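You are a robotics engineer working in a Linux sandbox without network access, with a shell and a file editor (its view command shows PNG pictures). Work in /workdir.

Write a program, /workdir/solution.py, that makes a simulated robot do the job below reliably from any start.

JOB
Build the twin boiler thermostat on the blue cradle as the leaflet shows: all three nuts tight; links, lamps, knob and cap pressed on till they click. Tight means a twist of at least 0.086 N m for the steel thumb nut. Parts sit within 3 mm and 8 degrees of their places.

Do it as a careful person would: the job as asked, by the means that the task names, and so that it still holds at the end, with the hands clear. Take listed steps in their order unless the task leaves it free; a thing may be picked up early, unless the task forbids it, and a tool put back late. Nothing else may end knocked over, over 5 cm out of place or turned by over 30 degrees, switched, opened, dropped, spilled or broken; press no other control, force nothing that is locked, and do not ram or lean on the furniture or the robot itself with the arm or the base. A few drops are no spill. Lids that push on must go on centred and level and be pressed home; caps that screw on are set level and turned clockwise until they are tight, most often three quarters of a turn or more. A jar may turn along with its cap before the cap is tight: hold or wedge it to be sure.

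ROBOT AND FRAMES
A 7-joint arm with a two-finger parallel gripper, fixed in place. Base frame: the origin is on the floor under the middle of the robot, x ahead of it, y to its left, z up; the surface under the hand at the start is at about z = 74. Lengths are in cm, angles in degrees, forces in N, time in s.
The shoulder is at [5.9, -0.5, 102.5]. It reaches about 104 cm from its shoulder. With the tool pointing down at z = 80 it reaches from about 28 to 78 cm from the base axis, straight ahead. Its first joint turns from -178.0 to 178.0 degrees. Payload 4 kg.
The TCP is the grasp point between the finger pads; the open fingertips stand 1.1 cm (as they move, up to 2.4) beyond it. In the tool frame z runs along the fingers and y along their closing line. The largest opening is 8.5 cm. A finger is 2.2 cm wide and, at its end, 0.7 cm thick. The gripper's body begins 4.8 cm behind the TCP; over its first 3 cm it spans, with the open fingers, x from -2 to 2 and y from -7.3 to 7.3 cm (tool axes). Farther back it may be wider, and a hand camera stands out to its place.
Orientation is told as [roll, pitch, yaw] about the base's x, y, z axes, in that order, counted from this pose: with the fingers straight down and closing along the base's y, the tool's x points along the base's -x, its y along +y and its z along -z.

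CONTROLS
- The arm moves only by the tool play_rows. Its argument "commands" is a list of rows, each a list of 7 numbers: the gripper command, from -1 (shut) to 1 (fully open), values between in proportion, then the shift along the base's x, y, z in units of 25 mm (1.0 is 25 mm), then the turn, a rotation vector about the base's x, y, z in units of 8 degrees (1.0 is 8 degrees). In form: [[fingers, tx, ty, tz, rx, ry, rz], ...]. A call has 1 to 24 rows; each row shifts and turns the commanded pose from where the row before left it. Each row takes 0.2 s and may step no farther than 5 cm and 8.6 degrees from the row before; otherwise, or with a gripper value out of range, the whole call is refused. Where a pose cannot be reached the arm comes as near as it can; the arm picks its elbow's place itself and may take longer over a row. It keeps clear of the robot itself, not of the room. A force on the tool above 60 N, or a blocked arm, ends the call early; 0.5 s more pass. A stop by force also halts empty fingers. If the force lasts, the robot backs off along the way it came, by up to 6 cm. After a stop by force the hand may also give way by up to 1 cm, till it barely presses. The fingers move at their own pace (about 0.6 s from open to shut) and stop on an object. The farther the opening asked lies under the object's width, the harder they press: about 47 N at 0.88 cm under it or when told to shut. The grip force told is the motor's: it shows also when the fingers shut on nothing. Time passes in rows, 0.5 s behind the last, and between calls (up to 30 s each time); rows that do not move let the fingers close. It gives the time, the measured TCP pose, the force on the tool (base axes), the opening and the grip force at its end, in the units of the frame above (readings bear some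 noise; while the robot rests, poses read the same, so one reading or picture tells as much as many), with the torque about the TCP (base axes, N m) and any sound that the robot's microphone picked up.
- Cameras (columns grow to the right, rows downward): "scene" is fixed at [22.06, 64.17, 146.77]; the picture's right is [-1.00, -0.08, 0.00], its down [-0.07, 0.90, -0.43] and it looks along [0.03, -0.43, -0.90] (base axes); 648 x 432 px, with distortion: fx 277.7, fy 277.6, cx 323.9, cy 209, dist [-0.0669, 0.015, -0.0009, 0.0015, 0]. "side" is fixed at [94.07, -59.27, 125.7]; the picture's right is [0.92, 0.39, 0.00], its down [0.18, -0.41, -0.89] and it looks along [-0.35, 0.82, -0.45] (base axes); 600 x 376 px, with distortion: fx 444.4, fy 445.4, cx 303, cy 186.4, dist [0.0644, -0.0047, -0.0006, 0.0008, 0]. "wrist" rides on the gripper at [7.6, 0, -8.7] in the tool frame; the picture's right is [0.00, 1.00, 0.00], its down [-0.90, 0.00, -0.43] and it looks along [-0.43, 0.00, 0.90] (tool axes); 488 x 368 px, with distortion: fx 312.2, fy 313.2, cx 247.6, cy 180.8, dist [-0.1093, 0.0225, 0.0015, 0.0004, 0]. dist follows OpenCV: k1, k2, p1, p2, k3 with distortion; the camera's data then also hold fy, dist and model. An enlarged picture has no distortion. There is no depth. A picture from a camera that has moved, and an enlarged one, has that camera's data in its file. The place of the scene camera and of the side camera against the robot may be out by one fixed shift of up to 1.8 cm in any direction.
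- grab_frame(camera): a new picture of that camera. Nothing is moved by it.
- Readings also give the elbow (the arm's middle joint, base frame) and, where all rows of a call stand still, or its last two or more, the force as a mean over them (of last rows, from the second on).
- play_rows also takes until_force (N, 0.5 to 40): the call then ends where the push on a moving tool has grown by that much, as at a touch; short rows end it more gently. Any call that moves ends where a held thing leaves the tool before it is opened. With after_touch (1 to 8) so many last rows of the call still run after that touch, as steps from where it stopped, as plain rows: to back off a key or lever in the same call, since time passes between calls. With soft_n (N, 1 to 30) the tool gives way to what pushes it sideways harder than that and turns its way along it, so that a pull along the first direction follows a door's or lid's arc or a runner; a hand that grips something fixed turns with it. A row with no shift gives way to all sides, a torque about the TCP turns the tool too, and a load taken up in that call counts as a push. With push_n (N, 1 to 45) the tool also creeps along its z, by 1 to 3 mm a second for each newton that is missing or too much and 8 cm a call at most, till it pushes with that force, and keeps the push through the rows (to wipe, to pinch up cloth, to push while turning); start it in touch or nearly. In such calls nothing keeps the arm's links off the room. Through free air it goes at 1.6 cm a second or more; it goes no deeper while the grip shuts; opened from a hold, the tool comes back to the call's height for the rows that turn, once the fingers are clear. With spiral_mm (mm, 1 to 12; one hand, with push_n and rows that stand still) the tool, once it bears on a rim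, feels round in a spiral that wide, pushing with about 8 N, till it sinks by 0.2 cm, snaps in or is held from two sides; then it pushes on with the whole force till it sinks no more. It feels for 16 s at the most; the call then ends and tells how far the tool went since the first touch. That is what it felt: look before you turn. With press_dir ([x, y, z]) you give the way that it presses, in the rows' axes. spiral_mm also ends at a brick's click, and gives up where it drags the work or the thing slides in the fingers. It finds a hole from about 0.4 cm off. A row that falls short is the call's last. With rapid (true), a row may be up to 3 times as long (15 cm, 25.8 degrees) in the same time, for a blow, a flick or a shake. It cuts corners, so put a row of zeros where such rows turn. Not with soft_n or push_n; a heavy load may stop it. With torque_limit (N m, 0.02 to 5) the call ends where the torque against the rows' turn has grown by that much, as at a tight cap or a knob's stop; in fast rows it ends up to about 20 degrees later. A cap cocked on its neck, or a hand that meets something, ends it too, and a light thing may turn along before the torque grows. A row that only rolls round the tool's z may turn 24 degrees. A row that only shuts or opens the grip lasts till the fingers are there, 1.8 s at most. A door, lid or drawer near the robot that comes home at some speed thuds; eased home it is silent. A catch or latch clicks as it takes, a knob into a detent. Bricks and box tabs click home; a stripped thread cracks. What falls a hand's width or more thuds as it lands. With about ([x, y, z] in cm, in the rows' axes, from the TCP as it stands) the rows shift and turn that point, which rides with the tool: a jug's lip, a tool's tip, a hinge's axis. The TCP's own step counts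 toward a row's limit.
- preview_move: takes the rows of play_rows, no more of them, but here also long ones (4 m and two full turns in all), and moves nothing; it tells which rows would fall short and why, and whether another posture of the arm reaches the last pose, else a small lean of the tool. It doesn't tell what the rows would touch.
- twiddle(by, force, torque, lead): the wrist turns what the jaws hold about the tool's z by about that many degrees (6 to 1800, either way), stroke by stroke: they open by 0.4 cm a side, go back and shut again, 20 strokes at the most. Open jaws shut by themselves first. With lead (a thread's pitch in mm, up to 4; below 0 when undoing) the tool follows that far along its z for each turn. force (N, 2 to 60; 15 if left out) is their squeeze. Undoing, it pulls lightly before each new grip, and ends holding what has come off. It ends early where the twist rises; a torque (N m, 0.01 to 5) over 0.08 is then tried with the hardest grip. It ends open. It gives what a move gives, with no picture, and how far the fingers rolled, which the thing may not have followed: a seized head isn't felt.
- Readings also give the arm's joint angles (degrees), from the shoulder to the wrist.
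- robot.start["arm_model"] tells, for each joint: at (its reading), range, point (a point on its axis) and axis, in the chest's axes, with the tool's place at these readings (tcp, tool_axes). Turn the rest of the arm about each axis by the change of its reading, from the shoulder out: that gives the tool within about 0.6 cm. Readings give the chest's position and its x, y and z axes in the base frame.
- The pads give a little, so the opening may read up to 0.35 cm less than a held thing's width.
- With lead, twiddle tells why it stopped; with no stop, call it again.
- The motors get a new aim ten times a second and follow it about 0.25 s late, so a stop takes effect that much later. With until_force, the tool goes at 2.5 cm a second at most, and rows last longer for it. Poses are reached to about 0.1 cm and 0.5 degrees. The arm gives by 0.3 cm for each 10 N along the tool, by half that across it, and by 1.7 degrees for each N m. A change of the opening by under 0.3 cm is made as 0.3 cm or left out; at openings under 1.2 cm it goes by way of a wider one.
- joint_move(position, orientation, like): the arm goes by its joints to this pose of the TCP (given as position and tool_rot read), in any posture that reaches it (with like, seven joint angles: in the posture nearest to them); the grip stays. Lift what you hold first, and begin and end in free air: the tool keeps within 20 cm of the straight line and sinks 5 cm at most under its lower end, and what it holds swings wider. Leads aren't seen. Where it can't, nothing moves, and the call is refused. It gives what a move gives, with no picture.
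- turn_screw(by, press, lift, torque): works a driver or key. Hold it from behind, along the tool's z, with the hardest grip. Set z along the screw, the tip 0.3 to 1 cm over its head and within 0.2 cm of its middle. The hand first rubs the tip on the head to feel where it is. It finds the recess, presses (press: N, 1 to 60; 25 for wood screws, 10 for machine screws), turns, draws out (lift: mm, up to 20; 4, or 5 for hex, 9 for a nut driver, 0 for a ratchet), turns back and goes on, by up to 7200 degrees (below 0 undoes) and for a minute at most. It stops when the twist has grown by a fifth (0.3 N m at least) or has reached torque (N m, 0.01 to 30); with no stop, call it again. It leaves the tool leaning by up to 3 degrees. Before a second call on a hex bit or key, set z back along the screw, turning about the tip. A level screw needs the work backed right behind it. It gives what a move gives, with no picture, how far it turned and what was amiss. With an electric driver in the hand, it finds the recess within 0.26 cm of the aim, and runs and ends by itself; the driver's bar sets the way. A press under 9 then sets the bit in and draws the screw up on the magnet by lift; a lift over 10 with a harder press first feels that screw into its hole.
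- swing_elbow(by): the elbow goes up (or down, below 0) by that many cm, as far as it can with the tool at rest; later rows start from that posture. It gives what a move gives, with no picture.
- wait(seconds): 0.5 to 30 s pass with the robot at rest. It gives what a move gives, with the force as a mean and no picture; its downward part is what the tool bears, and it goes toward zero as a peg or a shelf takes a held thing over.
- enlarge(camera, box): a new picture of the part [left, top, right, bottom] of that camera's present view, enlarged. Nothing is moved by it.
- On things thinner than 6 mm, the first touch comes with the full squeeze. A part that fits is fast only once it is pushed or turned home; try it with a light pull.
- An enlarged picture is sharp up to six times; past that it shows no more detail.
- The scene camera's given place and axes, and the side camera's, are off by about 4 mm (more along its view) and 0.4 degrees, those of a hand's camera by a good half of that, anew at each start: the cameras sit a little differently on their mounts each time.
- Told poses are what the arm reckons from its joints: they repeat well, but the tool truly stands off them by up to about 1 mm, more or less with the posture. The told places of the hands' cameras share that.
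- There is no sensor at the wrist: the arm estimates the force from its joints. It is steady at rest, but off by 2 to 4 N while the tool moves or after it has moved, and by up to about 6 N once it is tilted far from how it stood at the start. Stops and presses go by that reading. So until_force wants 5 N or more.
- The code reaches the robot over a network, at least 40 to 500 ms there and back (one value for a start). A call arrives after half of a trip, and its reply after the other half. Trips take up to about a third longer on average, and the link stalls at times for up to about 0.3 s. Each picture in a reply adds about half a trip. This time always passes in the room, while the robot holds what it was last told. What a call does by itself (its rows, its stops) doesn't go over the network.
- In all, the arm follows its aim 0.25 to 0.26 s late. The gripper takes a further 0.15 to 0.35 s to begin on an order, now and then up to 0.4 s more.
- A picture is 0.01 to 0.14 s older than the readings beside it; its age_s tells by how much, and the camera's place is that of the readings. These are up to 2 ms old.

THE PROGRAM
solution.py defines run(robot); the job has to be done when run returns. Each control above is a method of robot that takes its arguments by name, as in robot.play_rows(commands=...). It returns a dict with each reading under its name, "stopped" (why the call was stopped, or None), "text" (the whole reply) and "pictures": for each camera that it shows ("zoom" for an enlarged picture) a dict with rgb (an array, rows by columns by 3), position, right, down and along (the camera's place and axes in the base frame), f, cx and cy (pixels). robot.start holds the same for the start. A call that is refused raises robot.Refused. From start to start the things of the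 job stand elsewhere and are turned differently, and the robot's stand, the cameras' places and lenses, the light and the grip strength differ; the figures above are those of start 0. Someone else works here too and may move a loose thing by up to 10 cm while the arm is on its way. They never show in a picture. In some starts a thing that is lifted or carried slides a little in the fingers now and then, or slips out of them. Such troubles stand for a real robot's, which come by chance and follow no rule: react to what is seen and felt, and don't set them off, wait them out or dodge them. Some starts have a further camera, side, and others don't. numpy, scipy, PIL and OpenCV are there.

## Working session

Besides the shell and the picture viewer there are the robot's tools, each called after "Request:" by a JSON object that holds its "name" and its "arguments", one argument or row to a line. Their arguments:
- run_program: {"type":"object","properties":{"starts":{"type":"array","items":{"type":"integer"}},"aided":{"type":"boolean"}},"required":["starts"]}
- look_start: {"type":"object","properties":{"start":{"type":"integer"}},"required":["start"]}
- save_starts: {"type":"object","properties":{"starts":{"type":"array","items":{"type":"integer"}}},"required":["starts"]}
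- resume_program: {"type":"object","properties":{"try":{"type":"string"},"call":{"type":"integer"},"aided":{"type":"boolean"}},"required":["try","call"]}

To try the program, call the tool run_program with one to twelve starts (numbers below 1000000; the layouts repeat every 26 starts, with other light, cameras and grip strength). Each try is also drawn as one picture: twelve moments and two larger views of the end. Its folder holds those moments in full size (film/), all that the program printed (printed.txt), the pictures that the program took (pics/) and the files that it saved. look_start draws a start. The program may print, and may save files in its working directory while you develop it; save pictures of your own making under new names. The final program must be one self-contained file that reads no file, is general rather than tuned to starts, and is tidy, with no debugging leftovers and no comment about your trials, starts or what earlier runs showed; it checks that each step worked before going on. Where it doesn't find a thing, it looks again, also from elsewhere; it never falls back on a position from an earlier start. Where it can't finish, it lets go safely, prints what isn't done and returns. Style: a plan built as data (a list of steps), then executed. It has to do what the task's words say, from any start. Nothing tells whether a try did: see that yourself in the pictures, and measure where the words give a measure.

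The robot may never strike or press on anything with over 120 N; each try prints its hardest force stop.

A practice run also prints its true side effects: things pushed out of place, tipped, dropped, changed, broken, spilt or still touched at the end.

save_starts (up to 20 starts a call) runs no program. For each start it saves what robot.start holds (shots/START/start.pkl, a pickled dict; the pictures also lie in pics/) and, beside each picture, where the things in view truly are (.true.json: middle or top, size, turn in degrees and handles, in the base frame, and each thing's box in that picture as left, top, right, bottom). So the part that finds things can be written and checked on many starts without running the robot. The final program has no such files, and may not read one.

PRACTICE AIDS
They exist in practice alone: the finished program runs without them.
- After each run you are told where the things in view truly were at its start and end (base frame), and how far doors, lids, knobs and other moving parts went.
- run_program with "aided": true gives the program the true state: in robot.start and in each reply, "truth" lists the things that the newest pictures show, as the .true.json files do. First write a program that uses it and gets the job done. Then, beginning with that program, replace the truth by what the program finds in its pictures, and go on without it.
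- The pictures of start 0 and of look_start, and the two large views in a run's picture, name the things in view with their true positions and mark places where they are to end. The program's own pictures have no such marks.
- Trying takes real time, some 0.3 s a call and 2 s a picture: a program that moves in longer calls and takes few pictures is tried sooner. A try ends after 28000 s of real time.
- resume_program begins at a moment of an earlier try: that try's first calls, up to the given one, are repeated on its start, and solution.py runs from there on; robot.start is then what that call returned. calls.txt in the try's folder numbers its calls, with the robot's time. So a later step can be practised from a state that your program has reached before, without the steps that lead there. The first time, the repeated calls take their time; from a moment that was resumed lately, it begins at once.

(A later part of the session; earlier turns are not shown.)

```bash
cd /workdir && cat src/e_planning.py src/f_plan.py
```

```text
# ---------------------------------------------------------------------------------------------
# Choosing grips, places to regrip, and routes
# ---------------------------------------------------------------------------------------------
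SPARE = 1.0          # how much wider than a thing the fingers open round it
REGRIP = 6.0         # the cost of putting a thing down to take it anew
Grips = namedtuple("Grips", "poses widths costs")


@functools.lru_cache(maxsize=None)
def swept_hand(width):
    """The room that the hand takes as it shuts on that width."""
    reach = shift(z=fingertip(width) - fingertip(width + SPARE))
    return Shape([s.placed(reach) for s in fingers(width + SPARE) + pads(width + SPARE)] + pads(width) + WRIST)


@functools.lru_cache(maxsize=None)
def feelers(shape):
    """A few points of the hand that stand for all of it in a quick test, the foremost first."""
    points = np.vstack([shape.points, shape.wire[shape.wire[:, 2] > -9]])
    points = points[np.argsort(-points[:, 2] - 0.7 * np.abs(points[:, 0]), kind="stable")]
    return points[spaced(points * np.where(points[:, 2:] > -2, 1, 0.4), 0.6, 170)].astype(np.float32)


def blocked(hand, poses, obstacles, room):
    """For many tool poses, a quick test of whether the hand runs into something."""
    hit = np.zeros(len(poses), bool)
    for shape, T in obstacles:
        reach = shape.radius + 7 + 2 * (apply(T, shape.points)[:, 2].max() - TABLE)
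        near = ~hit & (np.linalg.norm(poses[:, :3, 3] - apply(T, shape.middle), axis=1) < reach)
        if not near.any():
            continue
        points = apply((inv(T) @ poses[near]).astype(np.float32), feelers(hand))
        close = ((points > shape.low - room) & (points < shape.high + room)).all(-1)
        if close.any():
            close[close] = shape.distance(points[close]) < room
            hit[near] = close.any(1)
    return hit


def bites(face, tool, centre):
    """Places of the pad's tip (across, along) on a face, each with the cost of its hold."""
    axes = [np.linspace(a, b, int((b - a) / 0.12) + 1) for a, b in face]
    x, _, z = ((np.array(list(itertools.product(*axes))) - face.mean(1)) @ tool).T
    weight = ((centre - face.mean(1)) @ tool)[[0, 2]]
    for across in (0, -0.6, 0.6, -2, 2, -4, 4, -8, 8):
        band = np.abs(x - across) < 1.1
        for along in z[band].min() + np.array([0.4, 0.6, 0.8, 1.0, 1.3, 1.7, 2.2, 2.8, 3.4]) if band.any() else ():
            out_x, out_z = np.abs(x - across) - 0.61, z - along + 0.49
            depth = 0.49 - np.hypot(out_x.clip(0), out_z.clip(0)) - np.maximum(out_x, out_z).clip(None, 0)
            if depth.max() > 0.3 and along < z[band].max() + 0.9:
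                touch = np.c_[x, z][depth > 0]
                spread = 0.15 + norm(touch.std(0))
                yield across, along, (0.4 / depth.max() + 0.3 / spread + 0.25 * norm(touch.mean(0) - weight) / spread
                                      + abs(touch[:, 0].mean() - across))


@functools.lru_cache(maxsize=None)
def grips(name):
    """All ways to hold a thing, as tool poses in its frame; its twins give the rest."""
    found = []
    for axis, width, face in KINDS[name].pinches:
        closing, poses, costs = Y if axis is None else axis, [], []
        for tilt in range(-180, 180, 15):
            along = apply(turn(closing, tilt), -Z)
            tool = np.c_[np.cross(closing, along), closing, along]
            for across, depth, cost in bites(face, tool, mass_centre(name)):
                poses.append(pose(tool, face.mean(1) + tool @ [across, 0, depth - fingertip(width)]))
                costs.append(cost)
        for spin in range(0, 360 // len(twins(name)), 15 if axis is None else 180):
            middle = shift(*face.mean(1))
            turned = middle @ turn(Z, spin) @ inv(middle) @ np.array(poses)
            free = ~blocked(hand_shape(width + 0.3), shift(z=TABLE) @ turned, [(SHAPES[name], shift(z=TABLE))], 0.03)
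            found.append((turned[free], np.full(free.sum(), width), np.array(costs)[free]))
    return Grips(*map(np.concatenate, zip(*found)))


def efforts(name, held, at, obstacles, lean=None):
    """The cost, by twin and grip, of holding a thing at a pose; a seat allows the tool a given lean."""
    tools = (at @ twins(name))[:, None] @ held.poses
    tilt = np.degrees(np.arccos(np.clip(-tools[..., 2, 2], -1, 1)))
    cost = np.where(tilt < (lean or 76), (tilt / (lean / 2 if lean else 50)) ** 2, np.inf)
    for width in set(held.widths):
        hand, live = swept_hand(width), np.isfinite(cost) & (held.widths == width)
        poses = tools[live]
        extra = 2 * strain(poses)
        extra[(poses[:, 2, :3] @ hand.points.T).min(1, initial=9) + poses[:, 2, 3] < TABLE + 0.1] = np.inf
        free = np.isfinite(extra)
        extra[free] += np.where(blocked(hand, poses[free], obstacles, 0.08), np.inf, 0)
        cost[live] += extra
    return cost


def room(shape, T, obstacles, far=1.0):
    """The least room round a shape at a pose."""
    far = min(far, lowest(shape, T) - TABLE)
    for obstacle in obstacles:
        far = gap((shape, T), obstacle, far) if far > 0 else far
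    return far


def crowding(tool, width, obstacles, stroke):
    """The exact cost of what stands near the hand, as it comes along its axis and leaves upward."""
    least = 0.4
    for T in (tool, tool @ shift(z=-1.5), tool @ shift(z=-4), moved(tool, 1.5 * Z), moved(tool, stroke * Z)):
        least = room(swept_hand(width), T, obstacles, least)
        if least < 0.08 or not np.isfinite(strain(T)):
            return np.inf
    return 3 * (0.4 - least)


def holders(thing, things):
    """The things in whose holes a thing stands, or on whose pins."""
    return [t for t in things if t is not thing and (t.built_in or t.name == "rack") and thing.pose[2, 2] > 0.9
            and gap((thing.shape, thing.pose), (t.shape, t.pose)) < -0.15]


def depth_in(thing, things):
    """How far a thing must rise to be free of its holders."""
    return max([0] + [t.pose[2, 3] + t.shape.high[2] - lowest(thing.shape, thing.pose) for t in holders(thing, things)])


def way_out(thing, things, tool=None, width=None):
    """The shifts that lift a thing to where nothing is over it, or None if it is shut in."""
    if holders(thing, things):
        return [(depth_in(thing, things) + 1.5) * thing.pose[:3, 2]]
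    movers = [(thing.shape, thing.pose)] + ([] if tool is None else [(hand_shape(width), tool)])
    pairs = [(shape, T, other, min(gap((shape, T), other), 0.15) - 0.1) for shape, T in movers
             for other in bodies(things, [thing]) if gap((shape, moved(T, 3 * Z)), other, 6) < 6]
    for far, bearing in [(0, 0)] + list(itertools.product((1, 2, 3.5), range(0, 360, 45))):
        aside = apply(turn(Z, bearing), [far, 0, 0.5])
        if all(gap((shape, moved(T, by)), other) > least for shape, T, other, least in pairs
               for by in [aside / 2] + [aside + rise * Z for rise in (0, 0.5, 1, 2, 3, 4, 5, 6)]):
            return [0.5 * Z, aside, aside + Z]
    return None


class Place(namedtuple("Place", "spot stroke lean holder sweep drop toll", defaults=[None, None, 0, 0.0, 0.0])):
    """Where to put a thing: on the bench or on a holder.

    The stroke is how far above its spot the thing starts to meet what is there, and it may fall
    by the drop. The tool may lean by so much, and must be free to turn the thing by the sweep.
    """

    @property
    def pose(self):
        return self.holder.pose @ self.spot if self.holder else self.spot


def stations(thing, things):
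    """Free places on the bench and in the rack where a thing can be let go."""
    name, shape, others = thing.name, thing.shape, bodies(things, [thing])

    def toll(T):
        return sum(2.0 * same_side_up(name, T, before) + 4.0 * (distance(T, before) < 3 and angle(T[:3, 2], before[:3, 2]) < 20)
                   for before in thing.put_down)

    grid = np.array([(x, y, TABLE + 0.15) for x in range(-20, 90, 2) for y in range(-30, 90, 2)], float)
    free = np.min([s.distance(apply(inv(T), grid)) for s, T in others] + [inland(grid, things) - 3], axis=0)
    worth = (np.minimum(free, shape.radius + 6) - 0.12 * np.abs(np.linalg.norm((grid - SHOULDER)[:, :2], axis=1) - 56)
             - 0.03 * np.linalg.norm(grid - thing.middle, axis=1))
    grid = grid[np.argsort(-worth)]
    places = []
    for (x, y, _), rest in itertools.product(grid[spaced(grid, 5, 6 if shape.radius > 8 else 2)], rests(name)):
        period = 360 // len(twins(name)) if abs(rest.pose[2, 2]) > 0.99 else 360
        for yaw in range(0, period, 15 if shape.radius > 8 else 30):
            T = turn(Z, yaw) @ rest.pose
            T = moved(T, [x, y, TABLE] - apply(T, shape.middle) * [1, 1, 0])
            if (min(gap((shape, T), other, 1.5) for other in others) > 1.2
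                    and inland(apply(T, shape.points[::4]), things).min() > 4):
                places.append(Place(T, 0.0, drop=min(0.02 * rest.steadiness, 0.5), toll=1 + 15 / rest.steadiness + toll(T)))
    for rack in (t for t in things if t.name == "rack"):
        for x, z in RACK_HOLES.get(name, ()):
            for yaw in range(0, 360 // len(twins(name)), 90):
                spot = shift(x, 0, z) @ turn(Z, yaw)
                if room(shape, rack.pose @ shift(z=0.5) @ spot, bodies(things, [thing, rack])) > 0.3:
                    places.append(Place(spot, rack.shape.high[2] - lowest(shape, spot), holder=rack, drop=0.3, toll=toll(rack.pose @ spot)))
    return places


class Prospects:
    """Where a thing can go next on its way to a seat, and what each grip is worth for that."""

    def __init__(self, thing, things, seat, detours):
        self.thing, self.obstacles, self.grips = thing, bodies(things, [thing]), grips(thing.name)
        self.places = [seat] * bool(seat) + detours
        self.costs = np.array([self.efforts(place, place.drop, place is seat or place.holder) for place in self.places])
        self.costs = self.costs.reshape(-1, len(self.grips.costs))
        self.onward = tolls = np.array([place.toll for place in self.places])
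        if seat and detours:
            taking = np.array([self.efforts(place, 0.0, True) for place in detours]) + self.grips.costs
            self.onward = np.r_[0, np.full(len(detours), np.inf)]
            for _ in range(4):
                self.onward[1:] = REGRIP + tolls[1:] + (taking + self.worth()).min(1)

    def efforts(self, place, drop, crowded):
        obstacles = self.obstacles if crowded else []
        return efforts(self.thing.name, self.grips, shift(z=drop) @ place.pose, obstacles, place.lean).min(0)

    def worth(self):
        return (self.costs + self.onward[:, None]).min(0, initial=np.inf)

    def best_place(self, grip, width, hints=None, drop=0.0):
        """The cheapest place for the thing held like this, as (cost, place, the thing's pose there).

        The thing may be let go higher than its place allows by the drop.
        """
        name, held = self.thing.name, Grips(grip[None], np.array([width]), None)
        hints = self.onward if hints is None else hints + self.onward
        best, tries = (np.inf, None, None), 0
        for k in np.argsort(hints):
            place = self.places[k]
            if hints[k] >= best[0] or tries > 12:
                break
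            above = shift(z=place.drop + drop)
            costs = efforts(name, held, above @ place.pose, [], place.lean and place.lean + 10)[:, 0] + self.onward[k]
            for twin in np.argsort(costs):
                if costs[twin] < best[0]:
                    T, tries = place.pose @ twins(name)[twin], tries + 0.25
                    tools = [above @ T @ turn(Z, -a) @ grip for a in range(0, place.sweep + 1, 50)]
                    cost = costs[twin] + max(crowding(tool, width, self.obstacles, place.stroke + 1.5) + strain(tool)
                                             for tool in tools)
                    best = min(best, (cost, place, T), key=lambda option: option[0])
        return best

    def best_grip(self, stroke, shunned=()):
        """The cheapest way to take the thing, as (cost, grip, width)."""
        thing, held = self.thing, self.grips
        now = efforts(thing.name, held, thing.pose, self.obstacles) + held.costs
        hopes = now + self.worth()
        best, verdicts, checks = (np.inf, None, None), {}, 0
        for twin, g in zip(*np.unravel_index(np.argsort(hopes, axis=None)[:6000], hopes.shape)):
            if hopes[twin, g] >= best[0] - 0.2 or checks > (150 if np.isfinite(best[0]) else 1500):
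                break
            grip, width = twins(thing.name)[twin] @ held.poses[g], held.widths[g]
            if verdicts.get(g) == np.inf or any(norm(turn_between(thing.pose @ grip, T)) < 12 for T in shunned):
                continue
            cost, checks = now[twin, g] + crowding(thing.pose @ grip, width, self.obstacles, stroke), checks + 1
            if cost < best[0] and g not in verdicts:
                fits = gap((hand_shape(width + 0.3), grip), (thing.shape, np.eye(4))) > 0.03
                verdicts[g] = self.best_place(grip, width, self.costs[:, g])[0] if fits else np.inf
            if cost < best[0]:
                best = min(best, (cost + verdicts[g], grip, width), key=lambda option: option[0])
        return best


def fingertip_holds(thing, opening, obstacles):
    """Poses in which both fingertips bear on a thing's top, over its foot; the easiest come first."""
    hand, shape, T = hand_shape(opening), thing.shape, thing.pose
    corners, centre = apply(T, shape.points), apply(T, mass_centre(thing.name))
    foot = cv2.convexHull(corners[corners[:, 2] < corners[:, 2].min() + 0.45, :2].astype(np.float32))
    points = apply(T, shape.skin[0][shape.skin[1] @ T[2, :3] > 0.9])
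    inside = np.array([cv2.pointPolygonTest(foot, (x, y), True) for x, y, _ in points])
    costs = 0.1 * np.linalg.norm(points - centre, axis=1) - 3 * inside.clip(None, 1 + opening / 4)
    order = [k for k in np.argsort(costs) if inside[k] > opening / 4 - 0.3]
    order = [order[i] for i in spaced(points[order], 0.2 + shape.radius / 8, 8)]
    tools, pains = [], []
    for tilt, bearing, spin in itertools.product(range(0, 61, 10), range(0, 360, 15), range(0, 360, 180 if opening else 45)):
        R = turn(Z, bearing) @ turn(Y, tilt) @ DOWN @ turn(Z, spin)
        tips = apply(R, hand.points)
        tips = tips[tips[:, 2] < tips[:, 2].min() + 0.05]
        for k in order:
            if not opening or shape.distance(apply(inv(T), tips - tips.mean(0) + points[k] - 0.3 * Z)).max() < -0.2:
                tools.append(moved(R, points[k] - tips.mean(0)))
                pains.append(costs[k] + (tilt / 40) ** 2 + 0.3 * bool(spin % 180))
    tools = np.array(tools).reshape(-1, 4, 4)
    pains = pains + 2 * strain(tools) + strain(shift(z=2) @ tools)
    tools = tools[np.argsort(pains)[:np.isfinite(pains).sum()]]
    return tools[~blocked(hand, tools, obstacles, 0.15) & ~blocked(hand, shift(z=0.3) @ tools, [(shape, T)], 0.05)]


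def hardship(name, T, obstacles, tries=0):
    """The cost of taking a thing at a pose, by the quick test or by so many exact ones.

    Where it cannot be taken, the cost falls toward the middle of the arm's reach.
    """
    held = grips(name)
    costs = efforts(name, held, T, obstacles) + held.costs
    best = zip(*np.unravel_index(np.argsort(costs, axis=None)[:tries], costs.shape))
    exact = [costs[twin, g] + crowding(T @ twins(name)[twin] @ held.poses[g], held.widths[g], obstacles, 1.5)
             for twin, g in best if np.isfinite(costs[twin, g])]
    return min(*(exact or [costs.min()]), 30 + abs(norm(T[:3, 3] - SHOULDER) - 65) / 2)


def slides(thing, things, curls):
    """The free ways for a thing to slide, straight or turning by so many degrees a cm; each is its motions, a cm apart."""
    shape, T = thing.shape, moved(thing.pose, 0.1 * Z)
    floors = [(other, min(gap((shape, T), other), 0.5) - 0.15) for other in bodies(things, [thing])]
    for curl, bearing in itertools.product(curls, range(0, 360, 20)):
        way = [np.eye(4)]
        for far in range(1, 25):
            motion = moved(spun(np.eye(4), curl * far * Z, thing.middle), apply(turn(Z, bearing), far * X))
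            if (inland(apply(motion, thing.middle), things) < min(5, inland(thing.middle, things))
                    or any(gap((shape, motion @ T), other) < least for other, least in floors)):
                break
            way = way + [motion]
            if far in (3, 5, 8, 11, 15, 19, 24):
                yield way, curl


def best_drag(thing, things):
    """How to slide a thing to where it is easier to take: the opening, the tool's pose and the motions."""
    name, obstacles = thing.name, bodies(things, [thing])
    opening = 4.0 if thing.shape.radius > 8 and len(fingertip_holds(thing, 4.0, obstacles)) else 0.0
    hand, holds = hand_shape(opening), fingertip_holds(thing, opening, obstacles)

    def cost(way, curl, tries=0):
        ends = [way[-1], way[int(0.8 * (len(way) - 1))]]
        been = sum(distance(T, ends[0] @ thing.pose) + norm(turn_between(T, ends[0] @ thing.pose)) / 3 < 2.5
                   for T in thing.dragged_from)
        return (max(hardship(name, M @ thing.pose, obstacles, tries) for M in ends)
                + len(way) * (0.15 + 0.05 * abs(curl)) + 3 * been)

    options = [(cost(*slide), slide) for slide in slides(thing, things, (0, -1.5, 1.5, -3, 3) if opening else (0,))]
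    best = (hardship(name, thing.pose, obstacles, 10) + 3, None)
    for hope, (way, curl) in sorted(options, key=lambda option: option[0])[:60]:
        if hope >= best[0]:
            break
        motions, tools = way[::-2] + [shift(z=3) @ M for M in (way[0], way[-1])], holds
        for M in motions:
            tools = tools[np.isfinite(strain(M @ tools))]
            tools = tools[~blocked(hand, M @ tools, obstacles, 0.15)]
        for tool in tools[:12]:
            if (gap((hand, moved(tool, 0.3 * Z)), (thing.shape, thing.pose)) > 0.1
                    and all(room(hand, M @ tool, obstacles) > 0.15 for M in motions)):
                best = min(best, (cost(way, curl, 10), (opening, tool, way)), key=lambda option: option[0])
                break
    return best[1]


def wrist_path(poses):
    """Tool poses, a row apart, that take the wrist and its joints evenly through the given poses."""
    def coordinates(T):
        x, y, z = T[:3, 3] - HAND * T[:3, 2] - SHOULDER
        return np.r_[np.hypot(x, y), z, posture(T)[1]]

    path = []
    for A, B in zip(poses, poses[1:]):
        a, b = coordinates(A), coordinates(B)
        count = int(max(distance(A, B) / 3, np.abs(a - b).max() / 7)) + 1
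        for radius, z, *angles in np.linspace(a, b, count + 1)[1:-1]:
            R = orientation(angles)
            path.append(pose(R, SHOULDER + apply(turn(Z, angles[0]), [radius, 0, z]) + HAND * R[:, 2]))
        path.append(B)
    return path


def raised(T, height):
    """The tool pose with its TCP at least that high, drawn in and set upright as far as the arm asks."""
    T = moved(T, max(height - T[2, 3], 0) * Z)
    for _ in range(20):
        wrist = T[:3, 3] - HAND * T[:3, 2] - SHOULDER
        beyond = norm(wrist[:2]) - np.sqrt(max(72.5 ** 2 - wrist[2] ** 2, 30 ** 2))
        near = moved(T, -max(beyond, 0) * unit(wrist * [1, 1, 0]))
        if supple(near, 0):
            break
        T = spun(T, 0.12 * swing(T[:3, 2], -Z), T[:3, 3])
    return near


def route(start, goal, movers, obstacles):
    """A clear way for the tool, as low as may be. Movers are (shape, pose on the tool) pairs."""
    def margin(T):
        return min(room(shape, T @ on_tool, obstacles, 2.0) for shape, on_tool in movers)

    def drawn_in(T, by):
        return moved(T, -by * unit((T[:3, 3] - SHOULDER) * [1, 1, 0]))

    def need(T, most):
        return min([2.0] + [min(m, most) - 0.1 + 0.15 * norm(T[:2, 3] - end[:2, 3]) for end, m in ends])

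    ends = [(T, margin(T)) for T in (start, goal)]
    heights = TABLE + np.array([0, 12, 15, 18, 21, 24, 28, 33, 40, 48])
    for most, inward, height in itertools.product((2.0, 0.5, 0.15), (0, 6, 14), heights):
        high = [raised(T, height) for T in (start, goal)]
        path = wrist_path([start, high[0], *(drawn_in(T, inward) for T in high if inward), high[1], goal])
        if (most < 0.2 or all(supple(T, 4) for T in path)) and all(margin(T) >= need(T, most) for T in path):
            return path
    raise Trouble("there is no clear way for the hand")


# ---------------------------------------------------------------------------------------------
# The leaflet's steps. A seat is a part's pose on its holder; the stroke is how far above the
# seat the two begin to meet.
# ---------------------------------------------------------------------------------------------
Step = namedtuple("Step", "label part holder seat stroke finish")
PLAN = [
    Step("back plate", "plate", "cradle", shift(0, 0, 6.2), 0.7, "set"),
    Step("left sleeve", "sleeve", "back plate", shift(-2.9, 0, -4.228), 5.2, "set"),
    Step("right sleeve", "sleeve", "back plate", shift(2.9, 0, -4.228), 5.2, "set"),
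    Step("left gland", "gland", "back plate", shift(-9.235, 0, 0.972) @ turn(Z, 180), 1.45, "set"),
    Step("right gland", "gland", "back plate", shift(9.235, 0, 0.972), 1.45, "set"),
    Step("left terminal block", "terminal", "back plate", shift(-7.54, 0, 0.972), 0.55, "set"),
    Step("right terminal block", "terminal", "back plate", shift(7.54, 0, 0.972), 0.55, "set"),
    Step("left link", "link", "left terminal block", shift(0, 0, 1.8), 0.8, "press"),
    Step("right link", "link", "right terminal block", shift(0, 0, 1.8), 0.8, "press"),
    Step("control thermostat", "control", "back plate", shift(-2.9, 0, 1.852), 4.95, "set"),
    Step("safety limiter", "limiter", "back plate", shift(2.9, 0, 1.852), 4.95, "set"),
    Step("clamp bar", "bar", "back plate", shift(0, 0, 4.452), 3.45, "set"),
    Step("middle nut", "nut", "back plate", shift(0, 0, 5.242), 0.87, "screw"),
    Step("hood", "hood", "back plate", shift(0, 0, 0.972), 6.95, "set"),
    Step("left nut", "nut", "hood", shift(-5.71, 0, 5.6), 0.83, "screw"),
    Step("right nut", "nut", "hood", shift(5.71, 0, 5.6), 0.83, "screw"),
    Step("green lamp", "green lamp", "hood", shift(-8.2, 0, 5.6), 1.07, "press"),
    Step("red lamp", "red lamp", "hood", shift(8.2, 0, 5.6), 1.07, "press"),
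    Step("knob", "knob", "hood", shift(-2.9, 0, 5.7), 1.25, "press"),
    Step("reset cap", "cap", "hood", shift(2.9, 0, 5.7), 1.15, "press"),
]
LEAN = {"set": 50, "press": 20, "screw": 5}
```

```bash
cd /workdir && cat src/g_senses.py src/h_handling.py
```

```text
# ---------------------------------------------------------------------------------------------
# Keeping track of the bench
# ---------------------------------------------------------------------------------------------
SURVEY = [(8, 55, -10), (42, 55, -10), (76, 55, -10), (80, 72, 5), (55, 72, 5), (28, 72, 5), (2, 72, 5)]
TILES = [(0, 0, 1, 1), (0, 0.03, 0.575, 0.6), (0.425, 0.03, 1, 0.6)]
Hold = namedtuple("Hold", "thing grip width")


class Lookout:
    """Knows where the things are, moves the hand clear of them, and looks for those that are lost."""

    def __init__(self, robot):
        self.arm = Arm(robot)
        self.eye = Eye(self.arm)
        self.things, self.hold, self.lost, self.mirages = [], None, None, []

    def others(self, *things):
        return bodies(self.things, things + (self.hold[:1] if self.hold else ()))

    def loose(self, name=None):
        return [t for t in self.things if t.kind.pinches and not t.built_in and name in (None, t.name)]

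    def lose(self, thing, near):
        self.things.remove(thing)
        self.hold, self.lost = None, near

    def check_hold(self):
        if self.hold and self.arm.width < self.hold.width - 0.42:
            thing = self.hold.thing
            self.lose(thing, self.arm.tool[:3, 3])
            raise Trouble(f"the {thing.name} slipped out of the fingers")

    def travel(self, goal):
        arm = self.arm
        if distance(arm.aim, goal) < 0.3 and norm(turn_between(arm.aim, goal)) < 1:
            return
        movers = [(hand_shape(round(max(arm.opening, arm.width), 1)), np.eye(4))]
        movers += [(self.hold.thing.shape, inv(self.hold.grip))] if self.hold else []
        stopped = arm.follow(route(arm.aim, goal, movers, self.others()))
        self.check_hold()
        if stopped or distance(arm.tool, goal) > 1 or norm(turn_between(arm.tool, goal)) > 3:
            arm.follow([raised(arm.aim, TABLE + 28)])
            arm.unwind()
            self.check_hold()
            raise Trouble(f"the arm did not arrive ({stopped or 'out of reach'})")

    def look_down(self, point, height, slant=0):
        """Takes the camera that far above a point, to see it at that slant, or as near to there as the arm reaches."""
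        x, y, _ = point - SHOULDER
        views = [(lean, self.eye.viewpoint(heading([x, y]), np.hypot(x, y) - 2 - height * np.tan(np.radians(lean)),
                                           point[2] + height, lean)) for lean in range(-30, 40, 5)]
        self.travel(raised(min(views, key=lambda view: ((view[0] - slant) / 15) ** 2 + min(2 * strain(view[1]), 9))[1], 0))
        self.arm.grip(OPEN)

    def survey(self, aside=0):
        """Looks over the whole bench, from viewpoints that far aside of the usual ones, and takes stock."""
        shots = []
        for bearing, radius, lean in SURVEY:
            self.travel(self.eye.viewpoint(bearing + aside, radius, TABLE + 44, lean))
            self.arm.grip(OPEN)
            shots += [self.eye.shoot(box) for box in TILES]
        first = not self.things
        if first:
            self.eye.calibrate(shots[::len(TILES)])
        sights = [self.eye.develop(shot) for shot in shots]
        self.things = self.things or [find_bench(sights[::len(TILES)])]
        self.take_stock(sights, first)

    def look_round(self):
        """Takes stock near where something was lost."""
        self.look_down(np.r_[self.lost[:2], TABLE], 38)
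        self.lost = None
        self.take_stock([self.eye.develop(self.eye.shoot(box)) for box in TILES])

    def take_stock(self, sights, first=False):
        """Drops the things that aren't where they were, and adds the missing ones that show."""
        for thing in self.loose():
            views = best_views(thing.shape, thing.pose, sights)
            fit = fit_pose(thing.shape, thing.pose, views, Leeway([0.15] * 3 + [0.5] * 3), self.others(thing))
            if fit.shown > 0.6 and fit.quality < FOUND + 0.1:
                self.things.remove(thing)
        for sight in sights:
            strike_off(sight, self.things)
        for fallen, (name, kind) in itertools.product([False] * first + [True], KINDS.items()):
            for _ in range(kind.count - sum(t.name == name for t in self.things)):
                matches = [Thing(name, fit.pose) for fit in find(name, sights, self.things, fallen) if fit.quality > FOUND]
                matches = [t for t in matches if not any(m.name == name and norm(m.middle - t.middle) < 2 for m in self.mirages)]
                if not matches:
                    break
                thing = matches[0]
                self.place_model(thing, thing.pose, next((t.pose for t in self.things if t.name == "tray"), thing.pose))
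                thing.examined = not fallen and thing.pose[2, 2] > 0.9
                self.things.append(thing)
                for sight in sights:
                    strike_off(sight, [thing])

    def place_model(self, thing, T, model):
        """Takes over a measured pose, laid level if it nearly is, and turned like the model."""
        level = levelled(thing.name, T, [t for t in self.things if t is not thing])
        thing.pose = like(thing.name, T if level is None else level, model)
        return level is not None

    def relocate(self, thing):
        """Measures a loose thing anew from where the hand is, and tells if it is there."""
        sight, others = self.eye.look_at(thing.shape, thing.pose, margin=1.5), self.others(thing)
        lean = 1.0 if levelled(thing.name, thing.pose, self.things) is not None else 4.0
        fit = find_pose(thing.shape, thing.pose, [sight], Leeway([0.35, 0.35, 0.2, lean, lean, 5]), others)
        if fit.support < (0.4 if fit.quality > 0.45 else 0.7):
            return False
        if self.place_model(thing, fit.pose, thing.pose):
            flat = fit_pose(thing.shape, thing.pose, [sight], Leeway([0.3, 0.3, 0.03, 0.02, 0.02, 3]), others)
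            thing.pose = like(thing.name, flat.pose, thing.pose)
        return True

    def examine(self, thing):
        """Looks at a loose thing from above, to tell which way it lies."""
        self.look_down(thing.middle, 24 + 0.5 * thing.shape.radius)
        sight, rest = self.eye.look_at(thing.shape, thing.pose, margin=3), [t for t in self.things if t is not thing]
        strike_off(sight, rest)
        matches = find(thing.name, [sight], rest, True, thing.middle)
        if not matches or matches[0].quality < FOUND:
            self.mirages.append(thing)
            self.lose(thing, thing.middle)
            raise Trouble(f"the {thing.name} is not where it was")
        if not self.place_model(thing, matches[0].pose, thing.pose):
            self.look_down(thing.middle, 20 + 0.5 * thing.shape.radius, slant=25)
            sights = [sight, self.eye.look_at(thing.shape, thing.pose, margin=2)]
            fit = find_pose(thing.shape, thing.pose, sights, Leeway([0.3, 0.3, 0.6, 6, 6, 6]), self.others(thing))
            self.place_model(thing, fit.pose, thing.pose)
        thing.examined = True

    def measure_hold(self):
        """Measures how the thing lies in the fingers: as it was taken, slid along them, or swung round."""
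        thing, grip, width = self.hold
        tool, others = self.arm.tool, self.others()
        T, axes = tool @ inv(grip), tool[:3, :3]
        sideways = 0.03 + 0.4 * max(abs(tool[2, 0]), abs((thing.pose @ grip)[2, 0]))
        sight, slide = self.eye.look_at(thing.shape, T, margin=1.5), Leeway([sideways, 0.05, 0.5, 1, 8, 2], axes)
        fit = fit_pose(thing.shape, T, [sight], Leeway([0.05, 0.05, 0.07, 0.5, 1, 1], axes), others)
        for swings in ([0], range(-60, 61, 20)):
            for swung in (spun(T, a * axes[:, 1], apply(tool, (fingertip(width) - 0.5) * Z)) for a in swings):
                slid = find_pose(thing.shape, swung, [sight], slide, others)
                fit = slid if slid.support > fit.support + 0.08 else fit
            if fit.support > 0.5:
                break
        self.hold = Hold(thing, inv(fit.pose) @ tool, width)

    def measure_holder(self, holder, lookouts):
        """Measures what a thing is to go on, from postures like that at the seat; tells if it showed."""
        group = [t for t in self.things if t.built_in] if holder.built_in else [holder]
        main = next(t for name in ("hood", "plate", "cradle", holder.name) for t in group if t.name == name)
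        stages = [(main, group, [0.2, 0.2, 0.02, 0.05, 0.05, 0.5]), (holder, [holder], [0.05, 0.05, 0.02, 0.2, 0.2, 1])]
        stages, views = stages[:1 + (holder is not main)], []
        for tool in lookouts:
            self.travel(tool)
            views.append([self.eye.look_at(body.shape, body.pose, self.hold) for body, _, _ in stages])
        for (body, moving, leeway), sights in zip(stages, zip(*views)):
            fit = (find_pose if body is main else fit_pose)(body.shape, body.pose, sights, Leeway(leeway), self.others(body))
            if fit.support < 0.4:
                return body is not main
            change = fit.pose @ inv(body.pose)
            for thing in moving:
                thing.pose = change @ thing.pose
        return True

    def inspect(self, thing, rise=0.0, proud=0.3):
        """Checks that a thing, which may stand up to the rise above its place, is there and no higher than proud."""
        halfway, leeway = moved(thing.pose, rise / 2 * Z), Leeway([0.08, 0.08, 0.04 + rise / 2, 1, 1, 2])
        sights = []
        for again in (False, True):
            if again:
                self.look_down(thing.middle, 18 + thing.shape.radius, slant=15)
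            sights.append(self.eye.look_at(thing.shape, thing.pose))
            fit = find_pose(thing.shape, halfway, sights, leeway, self.others(thing))
            off = apply(fit.pose, thing.shape.middle) - thing.middle
            if fit.support > 0.45 and norm(off[:2]) < 0.28 and off[2] < proud and angle(fit.pose[:3, 2], Z) < 6:
                return
        thing.examined = self.relocate(thing)
        if not thing.examined:
            self.lose(thing, thing.middle)
        raise Trouble(f"the {thing.name} does not sit in its place")


# ---------------------------------------------------------------------------------------------
# Taking things and putting them down
# ---------------------------------------------------------------------------------------------
DROP = 0.25          # how far above its place a thing may be let go


class Handler(Lookout):
    """Brings loose things to a seat or out of the way."""

    def choose_grip(self, thing, seat, things):
        """The grip and its width with which to take a thing from among these things, if there is one."""
        if way_out(thing, things) is None or hardship(thing.name, thing.pose, bodies(things, [thing])) >= 30:
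            return None, None
        choice, rise = (np.inf,), depth_in(thing, things) + 1.5
        if seat:
            choice = Prospects(thing, things, seat, []).best_grip(rise, thing.shunned)
        if choice[0] > REGRIP + 3:
            choice = Prospects(thing, things, seat, stations(thing, things)).best_grip(rise, thing.shunned)
        return choice[1:]

    def make_room(self, thing, seat):
        """Does something about a thing that cannot be taken as it lies."""
        if thing.shunned:
            thing.shunned = []
            return
        neighbours = [(gap((thing.shape, thing.pose), (t.shape, t.pose), 6), t) for t in self.loose() if t is not thing]
        neighbours = [t for space, t in sorted(neighbours, key=lambda pair: pair[0]) if space < 6]
        for gone in [[t] for t in neighbours] + [neighbours] * (len(neighbours) > 1):
            if self.choose_grip(thing, seat, [t for t in self.things if t not in gone])[0] is not None:
                for other in gone:
                    if self.choose_grip(other, None, self.things)[0] is not None:
                        self.carry(other, None)
                        return
        self.drag(thing)

    def drag(self, thing):
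        """Slides a thing under the fingertips to where it is easier to take."""
        arm, plan = self.arm, best_drag(thing, self.things)
        if plan is None:
            raise Trouble(f"the {thing.name} cannot be taken where it lies")
        opening, tool, way = plan
        planned, arm.opening, thing.examined = thing.pose, max(opening, 3.0), False
        self.travel(raised(tool, tool[2, 3] + 5))
        if self.relocate(thing) and distance(thing.pose, planned) < 1:
            arm.grip(opening)
            self.travel(moved(tool, thing.pose[:3, 3] - planned[:3, 3] + 1.2 * Z))
            hold = inv(thing.pose) @ arm.aim
            thing.dragged_from.append(thing.pose)
            arm.drag(way[1:])
            thing.pose = moved(arm.aim @ inv(hold), (thing.pose - arm.aim @ inv(hold))[2, 3] * Z)
            arm.follow([moved(arm.aim, 3 * Z)])

    def line_up(self, thing, seat):
        """Brings the open fingers over a thing, and gives the grip and its width."""
        for attempt in range(7):
            if not thing.examined:
                self.examine(thing)
            grip, width = self.choose_grip(thing, seat, self.things)
            if grip is None:
                self.make_room(thing, seat)
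                continue
            planned, self.arm.opening = thing.pose @ grip, width + SPARE
            self.travel(planned @ shift(z=-5))
            if not self.relocate(thing):
                thing.examined, thing.shunned = False, thing.shunned + [planned] * attempt
            elif (distance(thing.pose @ grip, planned) < 1.0
                  and np.isfinite(crowding(thing.pose @ grip, width, self.others(thing), 1.5))):
                return grip, width
        raise Trouble(f"no way is found to take the {thing.name}")

    def take(self, thing, seat):
        """Takes hold of a thing in a way that suits the seat, and lifts it."""
        arm, (grip, width) = self.arm, self.line_up(thing, seat)
        tool = thing.pose @ grip
        arm.follow([tool @ shift(z=-2.5)])
        met = arm.follow([tool], stride=0.5, until_force=9)
        if not met:
            arm.grip(width - 0.9)
        if met or abs(arm.width - width + 0.05) > 0.3:
            empty = arm.width < width - 0.7
            arm.grip(width + SPARE)
            self.back_off()
            if empty and thing.shunned:
                self.mirages.append(thing)
                self.lose(thing, thing.middle)
            thing.examined, thing.shunned = False, thing.shunned + [tool]
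            raise Trouble(f"the fingers did not close on the {thing.name} as they should")
        self.hold = Hold(thing, grip @ shift(*(inv(tool) @ arm.tool)[:3, 3] * [1, 0, 1]), width)
        thing.shunned = []
        arm.follow([moved(tool, by) for by in way_out(thing, self.things, tool, width) or [1.5 * Z]], stride=1.0)
        self.check_hold()

    def choose_place(self, seat):
        """The place to which the held thing goes next, and its pose there: at worst, back where it was."""
        thing, grip, width = self.hold
        if seat:
            cost, place, T = Prospects(thing, self.things, seat, []).best_place(grip, width, drop=DROP)
            if cost < REGRIP + 3:
                return place, T
        for goal in [seat] * bool(seat) + [None]:
            _, place, T = Prospects(thing, self.things, goal, stations(thing, self.things)).best_place(grip, width, drop=DROP)
            if place:
                return place, T
        return Place(thing.pose, depth_in(thing, self.things)), thing.pose

    def bring(self, seat):
        """Carries the held thing over the seat, or over a place on the way to it, and lines it up."""
        thing = self.hold.thing
        for _ in range(3):
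            place, T = self.choose_place(seat)
            hover, twin = moved(T, (place.stroke + 1.5) * Z) @ self.hold.grip, inv(place.pose) @ T
            if place.holder:
                aside = [raised(moved(hover @ shift(0, 12 * s, -2), Z), hover[2, 3]) for s in BOTH]
                if thing.shape.radius > 8 or not self.measure_holder(place.holder, [hover]):
                    self.measure_holder(place.holder, aside)
            self.travel(hover)
            self.measure_hold()
            T = place.pose @ twin
            if np.isfinite(crowding(moved(T, (place.drop + DROP) * Z) @ self.hold.grip, self.hold.width, self.others(), place.stroke)):
                break
        for height, stride in ((1.2, 1.0), (0.35, 0.5)):
            self.arm.follow([moved(T, (place.stroke + height) * Z) @ self.hold.grip], stride)
            self.check_hold()
        return place, T

    def height_over(self, T):
        return (self.arm.tool @ inv(self.hold.grip))[2, 3] - T[2, 3]

    def lower(self, T, stroke):
        """Lowers the held thing till it touches, and tells how far above the pose T it has stopped."""
        arm = self.arm
        for height, stride in [(stroke - 0.7, 0.15), (0.3, 0.5)] * bool(stroke > 2) + [(-0.6, 0.15)]:
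            if self.height_over(T) > height + 0.1:
                if arm.follow([moved(arm.aim, (height - self.height_over(T)) * Z)], stride, until_force=7):
                    break
        self.check_hold()
        return self.height_over(T)

    def insert(self, T, stroke, proud):
        """Lowers the held thing to about that far above the pose T, feeling its way in if it catches.

        A thing that is well in but stops a little higher may only have slid in the fingers.
        """
        left = self.lower(T, stroke)
        for _ in range(3):
            if left < proud or self.arm.clicked:
                return
            guided = self.arm.feel_in(0.2)
            before, left = left, self.lower(T, stroke)
            if left > before - 0.1 or guided and left < proud + 0.15:
                break
        if left > np.clip(stroke - 0.1, proud, proud + 0.45) and not self.arm.clicked:
            self.draw_back(T, stroke)

    def draw_back(self, T, stroke):
        """Lifts the held thing off a place into which it does not go."""
        left = self.height_over(T)
        self.arm.follow([moved(self.arm.aim, (stroke + 1.5 - left) * Z)], stride=1.0)
        raise Trouble(f"the {self.hold.thing.name} stops {left:.1f} cm above its place")

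    def let_go(self, T):
        thing, _, width = self.hold
        self.arm.grip(width + 0.7)
        thing.pose, self.hold = T, None

    def back_off(self):
        self.arm.follow([self.arm.tool @ shift(z=-5)], stride=1.5)

    def carry(self, thing, seat):
        """Takes a thing over its seat, by way of other places if it has to be taken anew; with no seat, aside."""
        for _ in range(4):
            if not self.hold:
                self.take(thing, seat)
            place, T = self.bring(seat)
            if place is seat:
                return T
            self.insert(T, place.stroke, 0.6 if place.holder else 2.0)
            self.let_go(T)
            self.back_off()
            thing.put_down.append(T)
            if seat is None:
                return T
        raise Trouble(f"the {thing.name} could not be turned the right way")
```

```bash
cd /workdir && cat src/i_builder.py dev/tail.py
```

```text
# ---------------------------------------------------------------------------------------------
# Doing the steps
# ---------------------------------------------------------------------------------------------
SWEEP = 100          # degrees that the fingers turn a nut in one stroke
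PITCH = 0.08         # of the studs' thread
THREAD = 0.48        # how far above its seat a nut meets the thread
TIGHT = 0.12         # N m, with a margin over the twist that the job asks for
PUSH = 51            # N, the hardest push on a part that is to click
ATTEMPTS = 8


class Builder(Handler):
    def __init__(self, robot):
        super().__init__(robot)
        self.built = {}

    def put(self, step, T):
        """Lowers the held part onto its seat and lets it go; tells how high above the seat it was felt to be."""
        arm = self.arm
        arm.clicked = False
        self.insert(T, step.stroke, {"set": 0.25, "press": 0.45, "screw": THREAD + 0.15}[step.finish])
        if step.finish == "press" and not arm.clicked:
            arm.push_home(self.height_over(T), PUSH - 10)
            if not arm.clicked and self.height_over(T) > 0.5:
                self.draw_back(T, step.stroke)
        if step.finish == "screw":
            arm.follow([moved(spun(arm.aim, -SWEEP * Z, T[:3, 3]), -0.2 * Z)])
        left = self.height_over(T)
        self.let_go(T)
        self.back_off()
        return left

    def set(self, part, left):
        self.inspect(part, 2 * left if left > 0.25 else 0.0)

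    def press(self, part, left):
        """Presses on a part's top with the shut fingers, unless it has clicked already."""
        arm, top = self.arm, part.pose @ shift(z=part.shape.high[2] + fingertip(0))
        if arm.clicked:
            return
        self.inspect(part, left + 0.3, left + 0.6)
        tool = min((top @ turn(Z, a) @ DOWN for a in range(0, 360, 15)),
                   key=lambda T: norm(turn_between(arm.tool, T)) / 90 + strain(T)
                   - 5 * room(hand_shape(0.0), moved(T, -0.3 * Z), self.others(part), 0.4))
        arm.grip(0)
        self.travel(moved(tool, 2.5 * Z))
        arm.push_home(arm.tool[2, 3] - tool[2, 3], PUSH)
        self.back_off()
        arm.grip(OPEN / 2)
        if not arm.clicked:
            raise Trouble(f"the {part.name} does not click home")

    def screw(self, nut, left):
        """Runs a nut down with light strokes, and has the wrist confirm that it is tight."""
        self.inspect(nut, left + 0.3, left + 0.7)
        arm, axis, width, others = self.arm, nut.pose[:3, 3], nut.kind.pinches[0].width, self.others(nut)
        homes = [moved(turn(Z, a) @ DOWN, axis + (fingertip(width) + 0.3) * Z) for a in range(0, 360, 10)]
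        home = min(homes, key=lambda T: norm(turn_between(arm.tool, T)) / 200 + max(
            min(crowding(tool, width, others, 2) + strain(tool), 9)
            for tool in (spun(T, -a * Z, axis) for a in range(0, SWEEP + 1, 25))))
        arm.opening, tight = width + 0.7, False
        self.travel(moved(home, 4 * Z))
        for turned in range(SWEEP, int(1.7 * 360 * THREAD / PITCH), 2 * SWEEP):
            arm.follow([home], stride=1.0)
            if turned > 0.8 * 360 * THREAD / PITCH or nut.turned:
                arm.follow([spun(home, -0.3 * SWEEP * Z, axis)])
                tight = arm.tighten(0.4 * SWEEP, TIGHT, PITCH)
                if tight:
                    break
                arm.follow([home])
            arm.spin(width, SWEEP, 2)
        nut.turned = True
        self.back_off()
        if not tight:
            raise Trouble("the nut does not get tight")
        self.inspect(nut, THREAD)

    def clear_seat(self, part, seat):
        """Puts aside the loose things that would be in the part's way, or shut in by it."""
        placed = Thing(part.name, seat.pose)
        for thing in self.loose():
            space = [gap((placed.shape, placed.pose), (thing.shape, moved(thing.pose, rise * Z)), 8) for rise in range(9)]
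            if thing is not part and space[0] < 8:
                before = [t for t in self.things if t is not part]
                if min(space) < 0.3 or (self.choose_grip(thing, None, before + [placed])[0] is None
                                        and self.choose_grip(thing, None, before)[0] is not None):
                    self.carry(thing, None)

    def stock_up(self, name, attempt):
        """Looks for what is lost, and for the part that is needed if it isn't known where it is."""
        lost = self.lost is not None
        if lost:
            self.look_round()
        missing = any(sum(t.name == key for t in self.things) < kind.count for key, kind in KINDS.items())
        if lost and missing or not self.loose(name) or "cradle" not in self.built:
            self.survey(6 * (attempt % 3 - 1) if attempt else 0)
        for cradle in (t for t in self.things if t.name == "cradle"):
            cradle.built_in, self.built["cradle"] = True, cradle
        if not self.loose(name) or "cradle" not in self.built:
            self.mirages = []
            raise Trouble(f"the {name if 'cradle' in self.built else 'cradle'} is not to be seen")

    def do(self, step, attempt):
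        if self.hold and (self.hold.thing.name != step.part or attempt % 3 == 2):
            self.carry(self.hold.thing, None)
        if not self.hold:
            self.stock_up(step.part, attempt)
        seat = Place(step.seat, step.stroke, LEAN[step.finish], self.built[step.holder], SWEEP * (step.finish == "screw"))
        part = self.hold.thing if self.hold else min(self.loose(step.part), key=lambda t: distance(t.pose, seat.pose))
        x, y, z = part.pose[:3, 3] - seat.pose[:3, 3]
        begun = (not self.hold and step.finish != "set" and np.hypot(x, y) < 0.35 and z < step.stroke
                 and angle(part.pose[:3, 2], Z) < 8 and (step.finish == "screw" or attempt % 3 < 2))
        if begun:
            part.pose = like(part.name, seat.pose, part.pose)
            self.look_down(part.middle, 18)
        elif not self.hold:
            self.clear_seat(part, seat)
        getattr(self, step.finish)(part, max(z, 0.3) if begun else self.put(step, self.carry(part, seat)))
        part.pose, part.built_in, self.built[step.label] = seat.pose, True, part

    def complete(self, step):
        """Does a step, trying again as long as that makes sense, and tells if it is done."""
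        self.arm.clicked = False
        for attempt in range(ATTEMPTS):
            try:
                self.do(step, attempt)
                return True
            except (Trouble, self.arm.robot.Refused) as trouble:
                print(f"{step.label}: {trouble}")
        return False

    def withdraw(self):
        """Puts down what the hand still holds, and takes the hand clear."""
        try:
            if self.hold:
                self.carry(self.hold.thing, None)
        except (Trouble, self.arm.robot.Refused) as trouble:
            print(trouble)
        if self.hold:
            self.arm.follow([moved(self.arm.aim, (TABLE - self.arm.aim[2, 3]) * Z)], 0.5, until_force=7)
            self.let_go(self.arm.tool @ inv(self.hold.grip))
            self.back_off()
        self.arm.follow([raised(self.arm.aim, TABLE + 28)])


def run(robot):
    builder = Builder(robot)
    for number, step in enumerate(PLAN):
        if not builder.complete(step):
            print("Not done:", ", ".join(rest.label for rest in PLAN[number:]))
            break
    builder.withdraw()


# ===== DEV ONLY =====
import pickle, time, sys, traceback
np.set_printoptions(precision=2, suppress=True, linewidth=200)
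LOG = open('log.txt', 'w', buffering=1); T0 = time.time(); STATE = dict(calls=0, pic=0, depth=0)
def log(*a): print(' ' * STATE['depth'] + ' '.join(str(x) for x in a), file=LOG)
def rel(A, B): D = inv(A) @ B; return np.r_[D[:3, 3], turn_between(np.eye(4), D)]
class Spy:
    def __init__(s, r): s.r, s.start, s.Refused = r, r.start, r.Refused
    def __getattr__(s, k):
        def f(**a):
            r = getattr(s.r, k)(**a); STATE['calls'] += 1
            if k != 'enlarge':
                o = {x: y for x, y in a.items() if x != 'commands'}
                extra = [l for l in r['text'].split('\n') if l.split(':')[0] not in ('t', 'position', 'tool_rot', 'wrist_force', 'moment', 'width', 'grip_force', 'joint angles', 'elbow', 'chest position', 'chest axes', 'mean force') and not l.startswith('joints allow')]
                log('#%d' % STATE['calls'], k[:4], len(a.get('commands', ())), o or '', 't%.0f' % r['t'], r['position'], 'e', (STATE['b'].arm.aim[:3, 3] - r['position']), 'F', r['wrist_force'], 'w', r['width'], r['grip_force'], 'j3 %.0f' % r['joint angles'][2], ' '.join(extra).replace('the force on the tool changed by as much as was asked', 'TOUCH').replace("; the commanded pose now lies on the row's line, as far along as the tool got", '')[:500])
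            return r
        return f
def _wrap(cls, name):
    f = getattr(cls, name)
    def g(self, *a, **k):
        if name not in ('lower', 'inspect'): log('>', name, *[getattr(x, 'label', None) or x.name for x in a if hasattr(x, 'name') or hasattr(x, 'label')], '(%.0fs)' % (time.time() - T0)); STATE['depth'] += 1
        try: r = f(self, *a, **k)
        except Trouble as e: log('!', name, e); raise
        finally: STATE['depth'] -= 1
        if isinstance(r, (float, bool, np.floating, np.bool_)): log('=', name, round(float(r), 2))
        return r
    setattr(cls, name, g)
for _c in (Lookout, Handler, Builder):
    for _n in list(vars(_c)):
        if _n in ('survey', 'look_round', 'examine', 'make_room', 'drag', 'take', 'bring', 'lower', 'put', 'press', 'screw', 'do', 'inspect', 'withdraw', 'carry'): _wrap(_c, _n)
_fit, _find = fit_pose, find
def fit_pose(shape, T, sights, leeway, others=(), start=None):
    r = _fit(shape, T, sights, leeway, others, start)
    name = next((k for k, v in SHAPES.items() if v is shape), None)
    for s in sights if not STATE.get('quiet') and name and len(sights) <= 2 and STATE['b'].built and not STATE.get('stock') else ():
        STATE['pic'] += 1
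        im = (255 * (s.rgb[..., ::-1] / 255.) ** (1 / 1.4)).astype(np.uint8).copy()
        for u, v in outline(shape, r.pose, s, others).pixels.round().astype(int): im[v, u:u + 2] = (255, 255, 0)
        cv2.putText(im, '%d %s q%.2f s%.2f' % (STATE['pic'], name, r.quality, r.support), (3, 14), 0, .5, (0, 255, 255))
        cv2.imwrite('f%03d.jpg' % STATE['pic'], im)
        if DEV.get('keep'): pickle.dump(dict(name=name, T=T, pose=r.pose, rgb=s.rgb, f=s.f, cx=s.centre[0], cy=s.centre[1], camera=s.camera, tool=s.cover[0][1], width=STATE['b'].arm.width, cast=STATE['b'].eye.cast, leeway=tuple(leeway), others=[(next(k for k, v in SHAPES.items() if v is a), b) for a, b in others]), open('f%03d.pkl' % STATE['pic'], 'wb'))
        m = apply(T, shape.middle)
        log('f%03d' % STATE['pic'], name, 'q%.2f s%.2f v%.2f' % (r.quality, r.support, r.shown), np.r_[(apply(r.pose, shape.middle) - m) @ leeway.axes, turn_between(T, r.pose) @ leeway.axes])
    return r
def find(name, sights, things, *a, **k):
    STATE['quiet'] = True
    try: M = _find(name, sights, things, *a, **k)
    finally: STATE['quiet'] = False
    log('find', name, a[:1], [round(f.quality, 2) for f in M[:3]], *((apply(M[0].pose, SHAPES[name].middle), M[0].pose[2, :3]) if M else ()))
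    return M
def save(b, tag):
    pickle.dump(dict(calls=STATE['calls'], things=[dict(vars(t), kind=None, shape=None) for t in b.things], built={k: b.things.index(t) for k, t in b.built.items()}, aim=b.arm.aim, opening=b.arm.opening,
                     eye={k: v for k, v in vars(b.eye).items() if k != 'arm'}, reply={k: v for k, v in b.arm.reply.items() if k != 'pictures'}), open('state_%s.pkl' % tag, 'wb'))
    log('STATE', tag, 'call', STATE['calls'])
_stock = Lookout.take_stock
def take_stock(self, sights, first=False):
    STATE['stock'] = True; before = list(self.things)
    if DEV.get('keep') and not first: pickle.dump(dict(sights=[dict(rgb=s.rgb, f=s.f, cx=s.centre[0], cy=s.centre[1], camera=s.camera, tool=s.cover[0][1], width=8.5, cast=self.eye.cast) for s in sights], things=[(t.name, t.pose, t.built_in) for t in self.things]), open('stock%03d.pkl' % STATE['calls'], 'wb'))
    _stock(self, sights, first); STATE['stock'] = False
    log('stock: dropped', [t.name for t in before if t not in self.things], 'missing', [k for k, v in KINDS.items() if sum(t.name == k for t in self.things) < v.count])
Lookout.take_stock = take_stock
_do, _init, _run = Builder.do, Builder.__init__, run
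class Stop(BaseException): pass
def do(self, step, *a):
    k = PLAN.index(step)
    if k < DEV.get('first', 0) or k not in DEV.get('only', range(99)): return
    if STATE.get('saved') != k and not self.hold and self.built: save(self, k); STATE['saved'] = k
    if k >= DEV.get('stop', 99): raise Stop()
    return _do(self, step, *a)
_put = Builder.put
def put(self, step, T):
    k = PLAN.index(step); dice = STATE.setdefault('dice', np.random.default_rng(int(abs(self.eye.lens['rgb'].sum())) + DEV.get('seed', 0)))
    if k in DEV.get('drop', ()) and k not in STATE.setdefault('dropped', set()):
        STATE['dropped'].add(k)
        if dice.random() < DEV.get('chance', 1):
            by = np.r_[dice.uniform(-2.5, 2.5, 2), dice.uniform(2, 4)]; log('DROP', step.label, by); print('DROP', step.label)
            self.travel(moved(self.arm.aim, by)); self.arm.grip(self.hold.width + 1.5); self.arm.grip(self.hold.width - .9); self.check_hold()
    return _put(self, step, T)
Builder.put = put
def init(self, robot):
    STATE['b'] = self
    if 'state' in DEV:
        S = pickle.load(open(DEV['state'], 'rb')); robot.start = dict(S['reply'], pictures={'wrist': S['eye']['lens']}); STATE['calls'] = S['calls']
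    _init(self, robot)
    if 'state' in DEV:
        vars(self.eye).update(S['eye']); self.arm.aim, self.arm.opening = S['aim'], S['opening']
        for d in S['things']:
            t = Thing(d['name'], d['pose']); vars(t).update({k: v for k, v in d.items() if v is not None}); self.things.append(t)
        self.built = {k: self.things[i] for k, i in S['built'].items()}
Builder.do, Builder.__init__ = do, init
def run(robot):
    try: _run(Spy(robot))
    except Stop: pass
    except Exception: log(traceback.format_exc()); print(traceback.format_exc()[-400:])
    if 'extra' in globals(): extra(STATE['b'])
    print('real %.0f s, calls %d' % (time.time() - T0, STATE['calls']))
```

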